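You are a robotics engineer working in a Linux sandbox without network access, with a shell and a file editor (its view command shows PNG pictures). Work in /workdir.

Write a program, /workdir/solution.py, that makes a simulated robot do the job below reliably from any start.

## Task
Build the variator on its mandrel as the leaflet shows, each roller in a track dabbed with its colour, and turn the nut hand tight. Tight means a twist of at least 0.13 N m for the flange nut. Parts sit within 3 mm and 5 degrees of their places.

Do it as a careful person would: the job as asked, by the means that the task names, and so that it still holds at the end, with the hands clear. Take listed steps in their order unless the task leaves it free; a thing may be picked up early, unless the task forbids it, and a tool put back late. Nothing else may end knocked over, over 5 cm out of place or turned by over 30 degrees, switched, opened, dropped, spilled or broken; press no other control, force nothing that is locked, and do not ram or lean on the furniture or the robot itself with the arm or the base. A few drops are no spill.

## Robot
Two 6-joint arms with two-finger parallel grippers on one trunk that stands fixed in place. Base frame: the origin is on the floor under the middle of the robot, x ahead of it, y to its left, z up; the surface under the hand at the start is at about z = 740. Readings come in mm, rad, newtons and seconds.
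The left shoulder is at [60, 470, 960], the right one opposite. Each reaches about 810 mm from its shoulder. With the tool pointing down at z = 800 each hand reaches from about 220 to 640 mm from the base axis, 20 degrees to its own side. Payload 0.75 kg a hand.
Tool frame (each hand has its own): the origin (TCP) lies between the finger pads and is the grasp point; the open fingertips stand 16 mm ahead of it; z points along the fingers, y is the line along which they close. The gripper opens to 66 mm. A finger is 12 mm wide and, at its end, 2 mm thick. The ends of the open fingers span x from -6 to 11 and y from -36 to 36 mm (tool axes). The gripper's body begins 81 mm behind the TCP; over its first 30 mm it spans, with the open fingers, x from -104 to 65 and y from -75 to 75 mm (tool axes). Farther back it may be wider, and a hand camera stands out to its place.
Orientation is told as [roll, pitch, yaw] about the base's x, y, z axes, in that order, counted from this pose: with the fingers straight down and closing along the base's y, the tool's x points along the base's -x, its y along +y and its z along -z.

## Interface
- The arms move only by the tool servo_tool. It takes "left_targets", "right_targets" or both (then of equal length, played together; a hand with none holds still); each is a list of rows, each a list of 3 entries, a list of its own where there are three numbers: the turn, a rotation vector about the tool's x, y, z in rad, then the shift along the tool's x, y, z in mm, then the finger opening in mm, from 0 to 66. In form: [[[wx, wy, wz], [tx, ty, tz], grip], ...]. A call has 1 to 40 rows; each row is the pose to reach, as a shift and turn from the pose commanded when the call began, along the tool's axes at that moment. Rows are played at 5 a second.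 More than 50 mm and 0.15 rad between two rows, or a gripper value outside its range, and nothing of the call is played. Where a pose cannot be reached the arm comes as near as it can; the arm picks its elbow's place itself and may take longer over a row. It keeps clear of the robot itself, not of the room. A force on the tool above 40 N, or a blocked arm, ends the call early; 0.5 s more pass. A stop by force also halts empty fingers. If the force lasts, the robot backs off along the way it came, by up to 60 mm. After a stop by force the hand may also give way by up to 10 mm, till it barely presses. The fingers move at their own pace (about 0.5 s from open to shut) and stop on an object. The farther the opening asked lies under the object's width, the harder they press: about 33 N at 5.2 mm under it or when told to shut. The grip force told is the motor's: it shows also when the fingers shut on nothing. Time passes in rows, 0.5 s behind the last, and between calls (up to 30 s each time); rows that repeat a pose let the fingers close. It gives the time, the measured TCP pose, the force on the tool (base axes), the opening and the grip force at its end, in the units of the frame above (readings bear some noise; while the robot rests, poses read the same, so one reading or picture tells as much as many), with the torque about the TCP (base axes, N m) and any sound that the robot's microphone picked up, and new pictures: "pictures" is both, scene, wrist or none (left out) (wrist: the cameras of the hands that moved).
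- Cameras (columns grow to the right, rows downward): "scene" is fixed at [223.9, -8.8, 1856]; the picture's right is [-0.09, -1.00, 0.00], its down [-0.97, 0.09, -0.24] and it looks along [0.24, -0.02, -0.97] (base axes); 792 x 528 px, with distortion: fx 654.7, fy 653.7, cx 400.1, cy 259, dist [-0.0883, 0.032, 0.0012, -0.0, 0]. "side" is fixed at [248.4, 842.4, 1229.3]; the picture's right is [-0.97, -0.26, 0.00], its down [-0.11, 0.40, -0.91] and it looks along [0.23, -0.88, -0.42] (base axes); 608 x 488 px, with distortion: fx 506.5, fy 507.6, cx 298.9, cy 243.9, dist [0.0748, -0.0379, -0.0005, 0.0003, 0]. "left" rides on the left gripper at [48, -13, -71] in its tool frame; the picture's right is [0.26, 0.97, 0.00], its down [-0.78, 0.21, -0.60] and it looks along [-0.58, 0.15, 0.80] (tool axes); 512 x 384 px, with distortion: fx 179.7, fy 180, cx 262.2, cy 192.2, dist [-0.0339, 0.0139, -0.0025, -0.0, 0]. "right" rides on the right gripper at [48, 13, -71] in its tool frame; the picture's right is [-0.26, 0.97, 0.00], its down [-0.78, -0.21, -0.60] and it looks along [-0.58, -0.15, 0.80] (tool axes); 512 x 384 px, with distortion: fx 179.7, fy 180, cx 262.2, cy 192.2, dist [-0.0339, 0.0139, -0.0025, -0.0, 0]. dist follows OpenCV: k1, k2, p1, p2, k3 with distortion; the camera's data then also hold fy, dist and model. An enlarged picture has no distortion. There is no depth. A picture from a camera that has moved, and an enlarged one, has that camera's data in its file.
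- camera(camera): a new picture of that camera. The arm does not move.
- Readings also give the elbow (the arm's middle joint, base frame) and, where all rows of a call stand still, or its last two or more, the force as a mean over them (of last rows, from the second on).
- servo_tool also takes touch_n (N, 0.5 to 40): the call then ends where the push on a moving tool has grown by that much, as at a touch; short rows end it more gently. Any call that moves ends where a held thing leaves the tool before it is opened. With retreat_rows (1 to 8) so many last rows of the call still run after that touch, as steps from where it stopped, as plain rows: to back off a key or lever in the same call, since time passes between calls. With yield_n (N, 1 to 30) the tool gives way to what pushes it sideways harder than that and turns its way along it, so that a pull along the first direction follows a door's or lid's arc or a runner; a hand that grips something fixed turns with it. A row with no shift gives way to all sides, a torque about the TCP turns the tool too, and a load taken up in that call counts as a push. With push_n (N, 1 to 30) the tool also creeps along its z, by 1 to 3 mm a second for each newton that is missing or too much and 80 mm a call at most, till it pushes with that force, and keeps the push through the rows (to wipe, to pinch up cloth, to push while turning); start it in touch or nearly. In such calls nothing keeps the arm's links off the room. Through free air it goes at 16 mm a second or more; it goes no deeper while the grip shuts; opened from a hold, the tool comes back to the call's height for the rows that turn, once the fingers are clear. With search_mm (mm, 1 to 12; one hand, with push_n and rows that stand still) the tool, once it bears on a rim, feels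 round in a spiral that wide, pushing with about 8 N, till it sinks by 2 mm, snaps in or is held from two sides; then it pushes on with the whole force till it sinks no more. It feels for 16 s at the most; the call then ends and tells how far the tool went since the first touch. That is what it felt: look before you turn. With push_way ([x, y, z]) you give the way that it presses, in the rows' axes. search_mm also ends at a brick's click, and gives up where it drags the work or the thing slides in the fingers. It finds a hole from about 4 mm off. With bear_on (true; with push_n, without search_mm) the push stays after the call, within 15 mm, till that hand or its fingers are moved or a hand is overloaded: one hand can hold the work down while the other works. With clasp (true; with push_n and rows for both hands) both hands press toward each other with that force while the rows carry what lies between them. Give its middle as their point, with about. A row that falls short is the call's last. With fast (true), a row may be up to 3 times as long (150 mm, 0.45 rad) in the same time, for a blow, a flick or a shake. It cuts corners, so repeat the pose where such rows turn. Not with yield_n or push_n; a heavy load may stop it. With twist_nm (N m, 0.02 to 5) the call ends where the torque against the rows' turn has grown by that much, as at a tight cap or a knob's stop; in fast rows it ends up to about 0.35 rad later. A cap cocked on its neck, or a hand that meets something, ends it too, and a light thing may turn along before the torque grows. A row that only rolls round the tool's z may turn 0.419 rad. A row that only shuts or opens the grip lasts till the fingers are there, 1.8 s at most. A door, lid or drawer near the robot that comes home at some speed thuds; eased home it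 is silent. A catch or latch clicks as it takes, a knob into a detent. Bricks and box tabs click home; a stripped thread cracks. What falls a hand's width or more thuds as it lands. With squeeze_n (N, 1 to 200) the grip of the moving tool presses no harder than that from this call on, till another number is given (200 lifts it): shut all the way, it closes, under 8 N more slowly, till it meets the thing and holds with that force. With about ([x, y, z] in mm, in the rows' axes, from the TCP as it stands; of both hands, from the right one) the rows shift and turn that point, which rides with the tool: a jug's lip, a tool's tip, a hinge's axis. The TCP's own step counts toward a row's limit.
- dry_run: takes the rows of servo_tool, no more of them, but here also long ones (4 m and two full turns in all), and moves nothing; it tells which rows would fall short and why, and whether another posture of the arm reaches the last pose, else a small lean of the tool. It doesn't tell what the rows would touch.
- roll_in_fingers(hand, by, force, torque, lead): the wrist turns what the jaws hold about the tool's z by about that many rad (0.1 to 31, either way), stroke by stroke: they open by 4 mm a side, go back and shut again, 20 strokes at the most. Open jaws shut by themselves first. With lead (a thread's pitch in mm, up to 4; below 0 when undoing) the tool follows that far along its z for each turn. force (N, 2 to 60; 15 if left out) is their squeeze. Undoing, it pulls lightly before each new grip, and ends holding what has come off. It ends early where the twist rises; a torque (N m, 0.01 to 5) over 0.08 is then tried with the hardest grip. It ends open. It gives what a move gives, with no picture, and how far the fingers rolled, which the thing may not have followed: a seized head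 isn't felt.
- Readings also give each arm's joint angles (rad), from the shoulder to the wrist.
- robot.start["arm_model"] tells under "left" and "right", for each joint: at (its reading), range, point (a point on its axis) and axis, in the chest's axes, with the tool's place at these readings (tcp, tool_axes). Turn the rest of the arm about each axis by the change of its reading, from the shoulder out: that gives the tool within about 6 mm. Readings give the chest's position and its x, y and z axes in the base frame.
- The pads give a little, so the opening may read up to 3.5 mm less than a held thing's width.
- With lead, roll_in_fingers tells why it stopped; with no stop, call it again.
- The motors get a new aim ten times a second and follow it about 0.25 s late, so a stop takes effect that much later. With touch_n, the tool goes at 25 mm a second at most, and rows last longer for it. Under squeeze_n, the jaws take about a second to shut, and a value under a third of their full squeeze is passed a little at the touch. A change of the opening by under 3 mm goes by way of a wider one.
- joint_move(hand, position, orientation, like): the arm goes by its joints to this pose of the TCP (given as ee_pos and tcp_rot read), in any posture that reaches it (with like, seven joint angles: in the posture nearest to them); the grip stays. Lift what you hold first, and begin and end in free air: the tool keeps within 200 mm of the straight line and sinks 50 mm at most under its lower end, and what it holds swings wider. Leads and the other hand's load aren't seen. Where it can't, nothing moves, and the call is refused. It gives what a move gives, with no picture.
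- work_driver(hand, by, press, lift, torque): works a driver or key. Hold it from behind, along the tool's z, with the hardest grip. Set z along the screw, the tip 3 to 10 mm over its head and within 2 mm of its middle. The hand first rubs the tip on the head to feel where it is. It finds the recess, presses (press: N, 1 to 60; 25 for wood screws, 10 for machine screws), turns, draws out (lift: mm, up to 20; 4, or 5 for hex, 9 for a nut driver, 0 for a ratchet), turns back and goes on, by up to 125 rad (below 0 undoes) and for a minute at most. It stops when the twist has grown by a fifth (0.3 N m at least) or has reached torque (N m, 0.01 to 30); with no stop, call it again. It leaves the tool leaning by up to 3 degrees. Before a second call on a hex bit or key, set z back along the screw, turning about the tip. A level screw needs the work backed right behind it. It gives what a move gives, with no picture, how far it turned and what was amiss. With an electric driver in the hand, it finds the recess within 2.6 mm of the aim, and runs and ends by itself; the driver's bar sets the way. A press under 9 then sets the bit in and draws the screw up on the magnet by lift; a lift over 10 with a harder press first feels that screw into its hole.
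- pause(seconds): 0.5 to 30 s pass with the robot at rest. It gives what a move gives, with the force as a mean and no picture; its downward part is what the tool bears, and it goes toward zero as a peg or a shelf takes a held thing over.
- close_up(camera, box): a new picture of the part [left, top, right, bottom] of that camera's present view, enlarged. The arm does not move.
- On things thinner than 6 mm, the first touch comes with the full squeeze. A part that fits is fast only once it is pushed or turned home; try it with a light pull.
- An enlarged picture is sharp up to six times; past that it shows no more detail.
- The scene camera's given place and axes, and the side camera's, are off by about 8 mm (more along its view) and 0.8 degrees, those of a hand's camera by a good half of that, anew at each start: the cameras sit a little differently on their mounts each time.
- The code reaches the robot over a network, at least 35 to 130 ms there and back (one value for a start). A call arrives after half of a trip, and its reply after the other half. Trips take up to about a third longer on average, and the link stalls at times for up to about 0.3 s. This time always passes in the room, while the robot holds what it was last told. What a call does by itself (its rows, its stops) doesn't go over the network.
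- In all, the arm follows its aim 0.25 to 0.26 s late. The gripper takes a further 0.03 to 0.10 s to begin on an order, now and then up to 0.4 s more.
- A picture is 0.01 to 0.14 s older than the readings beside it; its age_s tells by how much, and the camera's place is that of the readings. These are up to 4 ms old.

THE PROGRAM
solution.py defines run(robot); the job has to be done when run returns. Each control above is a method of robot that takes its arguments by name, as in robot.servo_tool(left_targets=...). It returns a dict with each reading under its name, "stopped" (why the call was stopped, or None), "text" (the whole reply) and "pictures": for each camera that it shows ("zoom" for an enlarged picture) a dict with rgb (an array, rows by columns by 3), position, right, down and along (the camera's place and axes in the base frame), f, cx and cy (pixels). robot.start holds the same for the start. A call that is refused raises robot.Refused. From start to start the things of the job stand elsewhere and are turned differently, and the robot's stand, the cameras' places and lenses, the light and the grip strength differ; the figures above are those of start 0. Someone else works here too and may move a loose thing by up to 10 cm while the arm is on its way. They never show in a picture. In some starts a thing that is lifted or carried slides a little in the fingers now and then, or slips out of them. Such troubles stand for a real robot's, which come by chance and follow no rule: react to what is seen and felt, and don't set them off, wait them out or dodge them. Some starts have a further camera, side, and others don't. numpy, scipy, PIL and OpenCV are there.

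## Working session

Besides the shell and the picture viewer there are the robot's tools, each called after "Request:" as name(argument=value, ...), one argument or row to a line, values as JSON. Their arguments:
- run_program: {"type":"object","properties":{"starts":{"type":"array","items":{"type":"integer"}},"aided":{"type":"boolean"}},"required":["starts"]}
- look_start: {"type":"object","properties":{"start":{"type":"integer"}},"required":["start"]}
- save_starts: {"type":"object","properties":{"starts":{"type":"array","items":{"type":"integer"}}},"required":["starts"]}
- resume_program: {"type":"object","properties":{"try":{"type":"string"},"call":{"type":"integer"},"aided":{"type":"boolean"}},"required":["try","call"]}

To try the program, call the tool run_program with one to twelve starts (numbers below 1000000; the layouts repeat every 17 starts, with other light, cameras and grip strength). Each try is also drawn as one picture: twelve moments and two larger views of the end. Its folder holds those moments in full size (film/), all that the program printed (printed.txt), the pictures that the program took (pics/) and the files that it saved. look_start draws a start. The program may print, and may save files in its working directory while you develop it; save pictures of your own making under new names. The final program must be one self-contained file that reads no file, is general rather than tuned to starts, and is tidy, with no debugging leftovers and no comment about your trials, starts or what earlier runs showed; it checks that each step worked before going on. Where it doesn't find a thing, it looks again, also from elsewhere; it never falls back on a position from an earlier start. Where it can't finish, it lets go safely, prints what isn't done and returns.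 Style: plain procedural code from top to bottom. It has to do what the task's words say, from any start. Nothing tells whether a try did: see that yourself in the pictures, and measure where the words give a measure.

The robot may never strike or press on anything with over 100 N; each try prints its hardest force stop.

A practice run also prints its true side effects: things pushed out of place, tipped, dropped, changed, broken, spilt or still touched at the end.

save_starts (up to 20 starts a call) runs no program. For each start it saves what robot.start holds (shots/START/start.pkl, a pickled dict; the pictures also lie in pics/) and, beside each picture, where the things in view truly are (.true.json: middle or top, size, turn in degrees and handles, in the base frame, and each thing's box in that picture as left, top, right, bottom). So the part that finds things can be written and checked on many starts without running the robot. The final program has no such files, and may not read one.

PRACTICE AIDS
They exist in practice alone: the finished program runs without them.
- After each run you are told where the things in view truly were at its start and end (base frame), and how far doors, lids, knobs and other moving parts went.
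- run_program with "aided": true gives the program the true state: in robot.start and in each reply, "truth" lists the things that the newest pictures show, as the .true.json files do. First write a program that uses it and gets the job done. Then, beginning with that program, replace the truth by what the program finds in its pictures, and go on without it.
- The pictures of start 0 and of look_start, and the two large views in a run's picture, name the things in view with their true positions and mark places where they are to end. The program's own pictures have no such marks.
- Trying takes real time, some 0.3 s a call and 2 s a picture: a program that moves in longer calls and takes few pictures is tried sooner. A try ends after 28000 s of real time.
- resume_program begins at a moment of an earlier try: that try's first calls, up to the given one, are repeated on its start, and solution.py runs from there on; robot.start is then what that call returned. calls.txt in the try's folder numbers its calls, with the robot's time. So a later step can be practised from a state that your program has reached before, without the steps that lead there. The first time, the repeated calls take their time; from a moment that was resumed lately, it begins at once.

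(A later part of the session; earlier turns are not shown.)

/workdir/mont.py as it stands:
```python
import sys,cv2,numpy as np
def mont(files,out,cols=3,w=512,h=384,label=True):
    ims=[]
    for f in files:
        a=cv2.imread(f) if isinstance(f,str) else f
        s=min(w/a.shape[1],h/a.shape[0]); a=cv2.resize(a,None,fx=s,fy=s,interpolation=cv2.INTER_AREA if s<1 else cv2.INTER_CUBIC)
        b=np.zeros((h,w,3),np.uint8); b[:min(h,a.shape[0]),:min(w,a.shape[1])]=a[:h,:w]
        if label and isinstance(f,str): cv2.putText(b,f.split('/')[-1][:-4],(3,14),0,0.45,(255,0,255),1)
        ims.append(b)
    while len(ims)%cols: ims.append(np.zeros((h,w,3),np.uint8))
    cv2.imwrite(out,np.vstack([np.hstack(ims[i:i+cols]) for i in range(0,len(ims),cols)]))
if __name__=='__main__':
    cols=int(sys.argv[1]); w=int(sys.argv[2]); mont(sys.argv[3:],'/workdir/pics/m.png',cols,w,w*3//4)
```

Request:
run_program(
  starts=[37,38,39,40,41,42,43,44],
  aided=true,
)

```text
start 37: the program ran to its end; ended at 125 s after 87 calls; force stops 0; side effects: none; picture: runs/017_start37/film.png
truly, at the start (base frame, mm): variator mandrel middle [376.0, 126.0, 809.0], turned -177.0 degrees; copper shim middle [370.0, 460.0, 758.0], turned -98.0 degrees; pulley boss middle [422.0, 319.0, 772.0], turned -45.0 degrees; red restrictor ring middle [351.0, 321.0, 759.0], turned -98.0 degrees; sliding pulley face middle [526.0, 409.0, 771.0], turned 167.0 degrees; yellow roller middle [339.0, -77.0, 758.0], turned 4.0 degrees; blue roller middle [383.0, -74.0, 758.0], turned 4.0 degrees; yellow roller middle [342.0, -125.0, 758.0], turned 4.0 degrees; blue roller middle [387.0, -122.0, 758.0], turned 4.0 degrees; yellow roller middle [345.0, -173.0, 758.0], turned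 4.0 degrees; blue roller middle [390.0, -170.0, 758.0], turned 4.0 degrees; ramp plate middle [612.0, -226.0, 755.0], turned 89.0 degrees; nylon slider middle [267.0, -74.0, 747.0], turned 152.0 degrees; nylon slider middle [459.0, 13.0, 747.0], turned 78.0 degrees; nylon slider middle [442.0, -38.0, 756.0], turned 13.0 degrees; starter gear middle [499.0, -204.0, 758.0], turned -86.0 degrees
truly, at the end (base frame, mm): variator mandrel middle [376.0, 126.0, 809.0], turned -177.0 degrees; copper shim middle [370.0, 460.0, 758.0], turned -98.0 degrees; pulley boss middle [422.0, 319.0, 772.0], turned -45.0 degrees; red restrictor ring middle [351.0, 321.0, 759.0], turned -98.0 degrees; sliding pulley face middle [526.0, 409.0, 771.0], turned 167.0 degrees; yellow roller middle [339.0, -77.0, 758.0], turned 4.0 degrees; blue roller middle [383.0, -74.0, 758.0], turned 4.0 degrees; yellow roller middle [342.0, -125.0, 758.0], turned 4.0 degrees; blue roller middle [387.0, -122.0, 758.0], turned 4.0 degrees; yellow roller middle [345.0, -173.0, 758.0], turned 4.0 degrees; blue roller middle [390.0, -170.0, 758.0], turned 4.0 degrees; ramp plate middle [612.0, -226.0, 755.0], turned 89.0 degrees; nylon slider middle [267.0, -74.0, 747.0], turned 152.0 degrees; nylon slider middle [459.0, 13.0, 747.0], turned 78.0 degrees; nylon slider middle [442.0, -38.0, 756.0], turned 13.0 degrees; starter gear middle [499.0, -204.0, 758.0], turned -86.0 degrees
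[]

start 38: the program ran to its end; ended at 204 s after 118 calls; force stops 0; side effects: none; picture: runs/017_start38/film.png
truly, at the start (base frame, mm): variator mandrel middle [529.0, 77.0, 809.0], turned -177.0 degrees; copper shim middle [435.0, 386.0, 758.0], turned -97.0 degrees; pulley boss middle [475.0, -26.0, 763.0], turned 99.0 degrees; red restrictor ring middle [417.0, 248.0, 759.0], turned -97.0 degrees; sliding pulley face middle [541.0, 361.0, 772.0], turned -119.0 degrees; yellow roller middle [379.0, -126.0, 758.0], turned 175.0 degrees; blue roller middle [424.0, -131.0, 758.0], turned 175.0 degrees; yellow roller middle [374.0, -174.0, 758.0], turned 175.0 degrees; blue roller middle [419.0, -178.0, 758.0], turned 175.0 degrees; yellow roller middle [370.0, -222.0, 758.0], turned 175.0 degrees; blue roller middle [414.0, -226.0, 758.0], turned 175.0 degrees; ramp plate middle [605.0, -108.0, 756.0], turned 96.0 degrees; nylon slider middle [602.0, -249.0, 756.0], turned -78.0 degrees; nylon slider middle [363.0, -51.0, 747.0], turned -5.0 degrees; nylon slider middle [695.0, -230.0, 747.0], turned -29.0 degrees; starter gear middle [514.0, -278.0, 758.0], turned -95.0 degrees
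truly, at the end (base frame, mm): variator mandrel middle [529.0, 77.0, 809.0], turned -177.0 degrees; copper shim middle [435.0, 386.0, 758.0], turned -97.0 degrees; pulley boss middle [475.0, -26.0, 763.0], turned 99.0 degrees; red restrictor ring middle [417.0, 248.0, 759.0], turned -97.0 degrees; sliding pulley face middle [541.0, 361.0, 772.0], turned -119.0 degrees; yellow roller middle [379.0, -126.0, 758.0], turned 175.0 degrees; blue roller middle [424.0, -131.0, 758.0], turned 175.0 degrees; yellow roller middle [374.0, -174.0, 758.0], turned 175.0 degrees; blue roller middle [419.0, -178.0, 758.0], turned 175.0 degrees; yellow roller middle [370.0, -222.0, 758.0], turned 175.0 degrees; blue roller middle [414.0, -226.0, 758.0], turned 175.0 degrees; ramp plate middle [605.0, -108.0, 756.0], turned 96.0 degrees; nylon slider middle [602.0, -249.0, 756.0], turned -78.0 degrees; nylon slider middle [363.0, -51.0, 747.0], turned -5.0 degrees; nylon slider middle [695.0, -230.0, 747.0], turned -29.0 degrees; starter gear middle [514.0, -278.0, 758.0], turned -95.0 degrees
['starter gear']

start 39: the program ran to its end; ended at 126 s after 90 calls; force stops 0; side effects: none; picture: runs/017_start39/film.png
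truly, at the start (base frame, mm): variator mandrel middle [500.0, 47.0, 809.0], turned -81.0 degrees; copper shim middle [344.0, 369.0, 758.0], turned -89.0 degrees; pulley boss middle [464.0, 394.0, 772.0], turned -9.0 degrees; red restrictor ring middle [346.0, 229.0, 759.0], turned -89.0 degrees; sliding pulley face middle [533.0, 223.0, 771.0], turned 16.0 degrees; yellow roller middle [324.0, -129.0, 758.0], turned 180.0 degrees; blue roller middle [369.0, -129.0, 758.0], turned 180.0 degrees; yellow roller middle [323.0, -177.0, 758.0], turned 180.0 degrees; blue roller middle [368.0, -177.0, 758.0], turned 180.0 degrees; yellow roller middle [323.0, -225.0, 758.0], turned 180.0 degrees; blue roller middle [368.0, -225.0, 758.0], turned 180.0 degrees; ramp plate middle [308.0, 99.0, 749.0], turned 161.0 degrees; nylon slider middle [617.0, -272.0, 747.0], turned -82.0 degrees; nylon slider middle [410.0, -121.0, 756.0], turned -32.0 degrees; nylon slider middle [328.0, -94.0, 756.0], turned 161.0 degrees; starter gear middle [472.0, -268.0, 758.0], turned -90.0 degrees
truly, at the end (base frame, mm): variator mandrel middle [500.0, 47.0, 809.0], turned -81.0 degrees; copper shim middle [344.0, 369.0, 758.0], turned -89.0 degrees; pulley boss middle [464.0, 394.0, 772.0], turned -9.0 degrees; red restrictor ring middle [346.0, 229.0, 759.0], turned -89.0 degrees; sliding pulley face middle [533.0, 223.0, 771.0], turned 16.0 degrees; yellow roller middle [324.0, -129.0, 758.0], turned 180.0 degrees; blue roller middle [369.0, -129.0, 758.0], turned 180.0 degrees; yellow roller middle [323.0, -177.0, 758.0], turned 180.0 degrees; blue roller middle [368.0, -177.0, 758.0], turned 180.0 degrees; yellow roller middle [323.0, -225.0, 758.0], turned 180.0 degrees;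 blue roller middle [368.0, -225.0, 758.0], turned 180.0 degrees; ramp plate middle [308.0, 99.0, 749.0], turned 161.0 degrees; nylon slider middle [617.0, -272.0, 747.0], turned -82.0 degrees; nylon slider middle [410.0, -121.0, 756.0], turned -32.0 degrees; nylon slider middle [328.0, -94.0, 756.0], turned 161.0 degrees; starter gear middle [472.0, -268.0, 758.0], turned -90.0 degrees
[]

start 40: the program ran to its end; ended at 137 s after 90 calls; force stops 0; side effects: none; picture: runs/017_start40/film.png
truly, at the start (base frame, mm): variator mandrel middle [351.0, 91.0, 809.0], turned 110.0 degrees; copper shim middle [353.0, 382.0, 758.0], turned -90.0 degrees; pulley boss middle [384.0, 454.0, 763.0], turned 106.0 degrees; red restrictor ring middle [353.0, 242.0, 759.0], turned -90.0 degrees; sliding pulley face middle [553.0, 301.0, 771.0], turned 139.0 degrees; yellow roller middle [348.0, -118.0, 758.0], turned 180.0 degrees; blue roller middle [393.0, -118.0, 758.0], turned 180.0 degrees; yellow roller middle [348.0, -166.0, 758.0], turned 180.0 degrees; blue roller middle [393.0, -166.0, 758.0], turned 180.0 degrees; yellow roller middle [348.0, -214.0, 758.0], turned 180.0 degrees; blue roller middle [393.0, -214.0, 758.0], turned 180.0 degrees; ramp plate middle [621.0, -295.0, 754.0], turned 128.0 degrees; nylon slider middle [384.0, -329.0, 747.0], turned 13.0 degrees; nylon slider middle [299.0, -42.0, 747.0], turned 6.0 degrees; nylon slider middle [420.0, -67.0, 747.0], turned -95.0 degrees; starter gear middle [498.0, -256.0, 758.0], turned -90.0 degrees
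truly, at the end (base frame, mm): variator mandrel middle [351.0, 91.0, 809.0], turned 110.0 degrees; copper shim middle [353.0, 382.0, 758.0], turned -90.0 degrees; pulley boss middle [384.0, 454.0, 763.0], turned 106.0 degrees; red restrictor ring middle [353.0, 242.0, 759.0], turned -90.0 degrees; sliding pulley face middle [553.0, 301.0, 771.0], turned 139.0 degrees; yellow roller middle [348.0, -118.0, 758.0], turned 180.0 degrees; blue roller middle [393.0, -118.0, 758.0], turned 180.0 degrees; yellow roller middle [348.0, -166.0, 758.0], turned 180.0 degrees; blue roller middle [393.0, -166.0, 758.0], turned 180.0 degrees; yellow roller middle [348.0, -214.0, 758.0], turned 180.0 degrees; blue roller middle [393.0, -214.0, 758.0], turned 180.0 degrees; ramp plate middle [621.0, -295.0, 754.0], turned 128.0 degrees; nylon slider middle [384.0, -329.0, 747.0], turned 13.0 degrees; nylon slider middle [299.0, -42.0, 747.0], turned 6.0 degrees; nylon slider middle [420.0, -67.0, 747.0], turned -95.0 degrees; starter gear middle [498.0, -256.0, 758.0], turned -90.0 degrees
[]

start 41: the program ran to its end; ended at 145 s after 96 calls; force stops 0; side effects: none; picture: runs/017_start41/film.png
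truly, at the start (base frame, mm): variator mandrel middle [505.0, 27.0, 809.0], turned -99.0 degrees; copper shim middle [353.0, 382.0, 758.0], turned -90.0 degrees; pulley boss middle [418.0, 454.0, 763.0], turned -46.0 degrees; red restrictor ring middle [353.0, 242.0, 759.0], turned -90.0 degrees; sliding pulley face middle [454.0, 187.0, 768.0], turned -98.0 degrees; yellow roller middle [332.0, -148.0, 758.0], turned -176.0 degrees; blue roller middle [377.0, -144.0, 758.0], turned -176.0 degrees; yellow roller middle [335.0, -195.0, 758.0], turned -176.0 degrees; blue roller middle [380.0, -192.0, 758.0], turned -176.0 degrees; yellow roller middle [338.0, -243.0, 758.0], turned -176.0 degrees; blue roller middle [383.0, -240.0, 758.0], turned -176.0 degrees; ramp plate middle [480.0, -165.0, 764.0], turned -86.0 degrees; nylon slider middle [649.0, -277.0, 747.0], turned 1.0 degrees; nylon slider middle [610.0, -183.0, 747.0], turned 62.0 degrees; nylon slider middle [548.0, -307.0, 756.0], turned 67.0 degrees; starter gear middle [491.0, -275.0, 758.0], turned -86.0 degrees
truly, at the end (base frame, mm): variator mandrel middle [505.0, 27.0, 809.0], turned -99.0 degrees; copper shim middle [353.0, 382.0, 758.0], turned -90.0 degrees; pulley boss middle [418.0, 454.0, 763.0], turned -46.0 degrees; red restrictor ring middle [353.0, 242.0, 759.0], turned -90.0 degrees; sliding pulley face middle [454.0, 187.0, 768.0], turned -98.0 degrees; yellow roller middle [332.0, -148.0, 758.0], turned -176.0 degrees; blue roller middle [377.0, -144.0, 758.0], turned -176.0 degrees; yellow roller middle [335.0, -195.0, 758.0], turned -176.0 degrees; blue roller middle [380.0, -192.0, 758.0], turned -176.0 degrees; yellow roller middle [338.0, -243.0, 758.0], turned -176.0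 degrees; blue roller middle [383.0, -240.0, 758.0], turned -176.0 degrees; ramp plate middle [480.0, -165.0, 764.0], turned -86.0 degrees; nylon slider middle [649.0, -277.0, 747.0], turned 1.0 degrees; nylon slider middle [610.0, -183.0, 747.0], turned 62.0 degrees; nylon slider middle [548.0, -307.0, 756.0], turned 67.0 degrees; starter gear middle [491.0, -275.0, 758.0], turned -86.0 degrees
[]

start 42: the program ran to its end; ended at 193 s after 114 calls; force stops 0; side effects: none; picture: runs/017_start42/film.png
truly, at the start (base frame, mm): variator mandrel middle [377.0, 86.0, 809.0], turned -75.0 degrees; copper shim middle [353.0, 382.0, 758.0], turned -90.0 degrees; pulley boss middle [312.0, 464.0, 763.0], turned 138.0 degrees; red restrictor ring middle [353.0, 242.0, 759.0], turned -90.0 degrees; sliding pulley face middle [563.0, 218.0, 771.0], turned -88.0 degrees; yellow roller middle [348.0, -118.0, 758.0], turned 180.0 degrees; blue roller middle [393.0, -118.0, 758.0], turned 180.0 degrees; yellow roller middle [348.0, -166.0, 758.0], turned 180.0 degrees; blue roller middle [393.0, -166.0, 758.0], turned 180.0 degrees; yellow roller middle [348.0, -214.0, 758.0], turned 180.0 degrees; blue roller middle [393.0, -214.0, 758.0], turned 180.0 degrees; ramp plate middle [628.0, -274.0, 754.0], turned -52.0 degrees; nylon slider middle [413.0, -61.0, 747.0], turned 23.0 degrees; nylon slider middle [286.0, -219.0, 747.0], turned 94.0 degrees; nylon slider middle [476.0, -349.0, 747.0], turned 142.0 degrees; starter gear middle [498.0, -256.0, 758.0], turned -90.0 degrees
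truly, at the end (base frame, mm): variator mandrel middle [377.0, 86.0, 809.0], turned -75.0 degrees; copper shim middle [353.0, 382.0, 758.0], turned -90.0 degrees; pulley boss middle [312.0, 464.0, 763.0], turned 138.0 degrees; red restrictor ring middle [353.0, 242.0, 759.0], turned -90.0 degrees; sliding pulley face middle [563.0, 218.0, 771.0], turned -88.0 degrees; yellow roller middle [348.0, -118.0, 758.0], turned 180.0 degrees; blue roller middle [393.0, -118.0, 758.0], turned 180.0 degrees; yellow roller middle [348.0, -166.0, 758.0], turned 180.0 degrees; blue roller middle [393.0, -166.0, 758.0], turned 180.0 degrees; yellow roller middle [348.0, -214.0, 758.0], turned 180.0 degrees; blue roller middle [393.0, -214.0, 758.0], turned 180.0 degrees; ramp plate middle [628.0, -274.0, 754.0], turned -52.0 degrees; nylon slider middle [413.0, -61.0, 747.0], turned 23.0 degrees; nylon slider middle [286.0, -219.0, 747.0], turned 94.0 degrees; nylon slider middle [476.0, -349.0, 747.0], turned 142.0 degrees; starter gear middle [498.0, -256.0, 758.0], turned -90.0 degrees
[]

start 43: the program ran to its end; ended at 143 s after 92 calls; force stops 0; side effects: none; picture: runs/017_start43/film.png
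truly, at the start (base frame, mm): variator mandrel middle [632.0, 138.0, 809.0], turned -57.0 degrees; copper shim middle [467.0, 437.0, 758.0], turned -85.0 degrees; pulley boss middle [397.0, 506.0, 752.0], turned -172.0 degrees; red restrictor ring middle [479.0, 297.0, 759.0], turned -85.0 degrees; sliding pulley face middle [429.0, 188.0, 762.0], turned 174.0 degrees; yellow roller middle [448.0, -68.0, 758.0], turned -180.0 degrees; blue roller middle [493.0, -68.0, 758.0], turned -180.0 degrees; yellow roller middle [448.0, -116.0, 758.0], turned -180.0 degrees; blue roller middle [493.0, -116.0, 758.0], turned -180.0 degrees; yellow roller middle [448.0, -164.0, 758.0], turned -180.0 degrees; blue roller middle [493.0, -164.0, 758.0], turned -180.0 degrees; ramp plate middle [593.0, -36.0, 758.0], turned -164.0 degrees; nylon slider middle [538.0, -263.0, 747.0], turned -154.0 degrees; nylon slider middle [492.0, -298.0, 747.0], turned 116.0 degrees; nylon slider middle [424.0, 81.0, 747.0], turned 64.0 degrees; starter gear middle [598.0, -206.0, 758.0], turned -90.0 degrees
truly, at the end (base frame, mm): variator mandrel middle [632.0, 138.0, 809.0], turned -57.0 degrees; copper shim middle [467.0, 437.0, 758.0], turned -85.0 degrees; pulley boss middle [397.0, 506.0, 752.0], turned -172.0 degrees; red restrictor ring middle [479.0, 297.0, 759.0], turned -85.0 degrees; sliding pulley face middle [429.0, 188.0, 762.0], turned 174.0 degrees; yellow roller middle [448.0, -68.0, 758.0], turned -180.0 degrees; blue roller middle [493.0, -68.0, 758.0], turned -180.0 degrees; yellow roller middle [448.0, -116.0, 758.0], turned -180.0 degrees; blue roller middle [493.0, -116.0, 758.0], turned -180.0 degrees; yellow roller middle [448.0, -164.0, 758.0], turned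 -180.0 degrees; blue roller middle [493.0, -164.0, 758.0], turned -180.0 degrees; ramp plate middle [593.0, -36.0, 758.0], turned -164.0 degrees; nylon slider middle [538.0, -263.0, 747.0], turned -154.0 degrees; nylon slider middle [492.0, -298.0, 747.0], turned 116.0 degrees; nylon slider middle [424.0, 81.0, 747.0], turned 64.0 degrees; starter gear middle [598.0, -206.0, 758.0], turned -90.0 degrees
[]

start 44: the program ran to its end; ended at 137 s after 95 calls; force stops 0; side effects: none; picture: runs/017_start44/film.png
truly, at the start (base frame, mm): variator mandrel middle [382.0, 126.0, 809.0], turned -6.0 degrees; copper shim middle [382.0, 478.0, 758.0], turned -99.0 degrees; pulley boss middle [488.0, 468.0, 772.0], turned 18.0 degrees; red restrictor ring middle [360.0, 340.0, 759.0], turned -99.0 degrees; sliding pulley face middle [567.0, 295.0, 771.0], turned 80.0 degrees; yellow roller middle [332.0, -105.0, 758.0], turned -177.0 degrees; blue roller middle [377.0, -103.0, 758.0], turned -177.0 degrees; yellow roller middle [335.0, -153.0, 758.0], turned -177.0 degrees; blue roller middle [380.0, -151.0, 758.0], turned -177.0 degrees; yellow roller middle [337.0, -201.0, 758.0], turned -177.0 degrees; blue roller middle [382.0, -199.0, 758.0], turned -177.0 degrees; ramp plate middle [480.0, -125.0, 764.0], turned -87.0 degrees; nylon slider middle [513.0, -13.0, 747.0], turned 0.0 degrees; nylon slider middle [640.0, -260.0, 747.0], turned 157.0 degrees; nylon slider middle [655.0, -177.0, 747.0], turned -63.0 degrees; starter gear middle [489.0, -235.0, 758.0], turned -87.0 degrees
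truly, at the end (base frame, mm): variator mandrel middle [382.0, 126.0, 809.0], turned -6.0 degrees; copper shim middle [382.0, 478.0, 758.0], turned -99.0 degrees; pulley boss middle [488.0, 468.0, 772.0], turned 18.0 degrees; red restrictor ring middle [360.0, 340.0, 759.0], turned -99.0 degrees; sliding pulley face middle [567.0, 295.0, 771.0], turned 80.0 degrees; yellow roller middle [332.0, -105.0, 758.0], turned -177.0 degrees; blue roller middle [377.0, -103.0, 758.0], turned -177.0 degrees; yellow roller middle [335.0, -153.0, 758.0], turned -177.0 degrees; blue roller middle [380.0, -151.0, 758.0], turned -177.0 degrees; yellow roller middle [337.0, -201.0, 758.0], turned -177.0 degrees; blue roller middle [382.0, -199.0, 758.0], turned -177.0 degrees; ramp plate middle [480.0, -125.0, 764.0], turned -87.0 degrees; nylon slider middle [513.0, -13.0, 747.0], turned 0.0 degrees; nylon slider middle [640.0, -260.0, 747.0], turned 157.0 degrees; nylon slider middle [655.0, -177.0, 747.0], turned -63.0 degrees; starter gear middle [489.0, -235.0, 758.0], turned -87.0 degrees
['sliding pulley face']
```

```bash
cd /workdir; cat > tr.py <<'EOF'
import sys,glob
for r in sorted(glob.glob('/workdir/runs/'+sys.argv[1]+'_start*')):
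    L=open(r+'/trace.txt').read().splitlines()
    out=[]
    for l in L:
        w=l.split()[2:]
        if w[0]=='mandrel': out.append('m'+w[-1][1:])
        elif w[0]=='stand': out.append(w[-3][:2]+w[-1][1:])
        elif w[0]=='map' and len(w)>3: out.append(w[-3][:4]+w[-1][1:])
        elif w[0]=='examine':
            i=[k for k,x in enumerate(w) if x[0]=='v' and x[1:].isdigit()][0]
            sc=[float(x) for x in ' '.join(w[i+1:]).strip('[]').split()]
            out.append('|%s %s%.2f'%(w[i][1:],w[i-1][:2],max(sc)))
    print(r[-2:],' '.join(out))
EOF
python3 tr.py 017
```

```text
37 m.78 m.79 m.85 m.78 m.75 m.7 m.82 m.75 sh.78 ri.81 ge.44 wa.76 ro.83 ro.79 ro.67 ro.76 ro.68 ro.69 face.74 plat.77 |47 bo0.36 |48 sl0.72 |49 sl0.90 |50 sl0.88 |51 nu0.69 |52 bo0.32 |53 bo0.69
38 m.84 m.77 m.76 m.79 m.69 m.72 m.76 m.74 sh.91 ri.83 ge.35 wa.73 ro.72 ro.62 ro.58 ro.73 ro.69 ro.63 face.79 plat.77 |47 sl0.79 |48 sl0.29 |49 sl0.81 |50 bo0.70 |51 nu0.81 |52 sl0.37 |53 ge0.06 |54 ge0.53 |55 ge0.50 |56 ge0.50 |57 ge0.54 |58 sl0.29 |59 sl0.74 |60 ge0.00 |61 ge0.00 |62 ge0.06 |63 ge0.53 |64 ge0.06 |65 ge0.00 |66 ge0.11
39 m.82 m.76 m.73 m.81 m.73 m.71 m.75 m.76 sh.89 ri.89 ge.4 wa.7 ro.7 ro.64 ro.61 ro.67 ro.65 ro.6 face.77 plat.84 |47 ge0.56 |48 sl0.85 |49 sl0.78 |50 sl0.78 |51 bo0.69 |52 nu0.71 |53 ge0.51 |54 ge0.61
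40 m.81 m.88 m.77 m.82 m.76 m.66 m.78 m.7 sh.87 ri.85 ge.4 wa.71 ro.77 ro.65 ro.59 ro.7 ro.73 ro.68 face.74 plat.79 |47 sl0.92 |48 sl0.78 |49 sl0.86 |50 nu0.80 |51 bo0.56 |52 bo0.68 |53 ge0.15 |54 ge0.57
41 m.83 m.77 m.76 m.83 m.69 m.76 m.74 m.8 sh.89 ri.84 ge.41 wa.74 ro.71 ro.62 ro.63 ro.61 ro.6 ro.67 face.81 plat.76 |47 ge0.64 |48 sl0.86 |49 sl0.87 |50 nu0.78 |51 sl0.13 |52 bo0.72 |53 sl0.22 |54 sl0.00 |55 sl0.00 |56 sl0.05 |57 sl0.84
42 m.76 m.78 m.84 m.8 m.76 m.76 m.7 m.77 sh.87 ri.82 ge.42 wa.71 ro.73 ro.68 ro.6 ro.66 ro.65 ro.59 face.72 plat.76 |47 ge0.60 |48 bo0.25 |49 sl0.93 |50 nu0.74 |51 sl0.33 |52 bo0.62 |53 sl0.00 |54 sl0.00 |55 sl0.32 |56 sl0.32 |57 sl0.52 |58 sl0.00 |59 sl0.33 |60 sl0.59 |61 sl0.00 |62 sl0.31 |63 sl0.32 |64 sl0.00 |65 sl0.69
43 m.72 m.7 m.82 m.76 m.68 m.76 m.78 m.75 sh.9 ri.79 ge.37 wa.68 ro.66 ro.68 ro.64 ro.74 ro.65 ro.7 face.85 plat.75 |47 sl0.73 |48 sl0.78 |49 sl0.80 |50 bo0.31 |51 bo0.69 |52 nu0.65 |53 ge0.07 |54 ge0.09 |55 ge0.58
44 m.8 m.81 m.86 m.8 m.73 m.73 m.82 m.76 sh.82 ri.75 ge.45 wa.69 ro.78 ro.7 ro.61 ro.72 ro.69 ro.57 face.3 plat.75 |47 sl0.82 |48 sl0.76 |49 sl0.79 |50 nu0.46 |51 nu0.28 |52 nu0.61 |53 bo0.00 |54 bo0.45 |55 bo0.50 |56 bo0.27 |57 bo0.72
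```

```bash
cd /workdir; python3 nt.py 017_start42,017_start44,017_start41 examine 9 213; cp pics/m.png pics/m1.png; python3 mont.py 2 900 runs/017_start42/map*.png runs/017_start44/map*.png
```

```text
41
```

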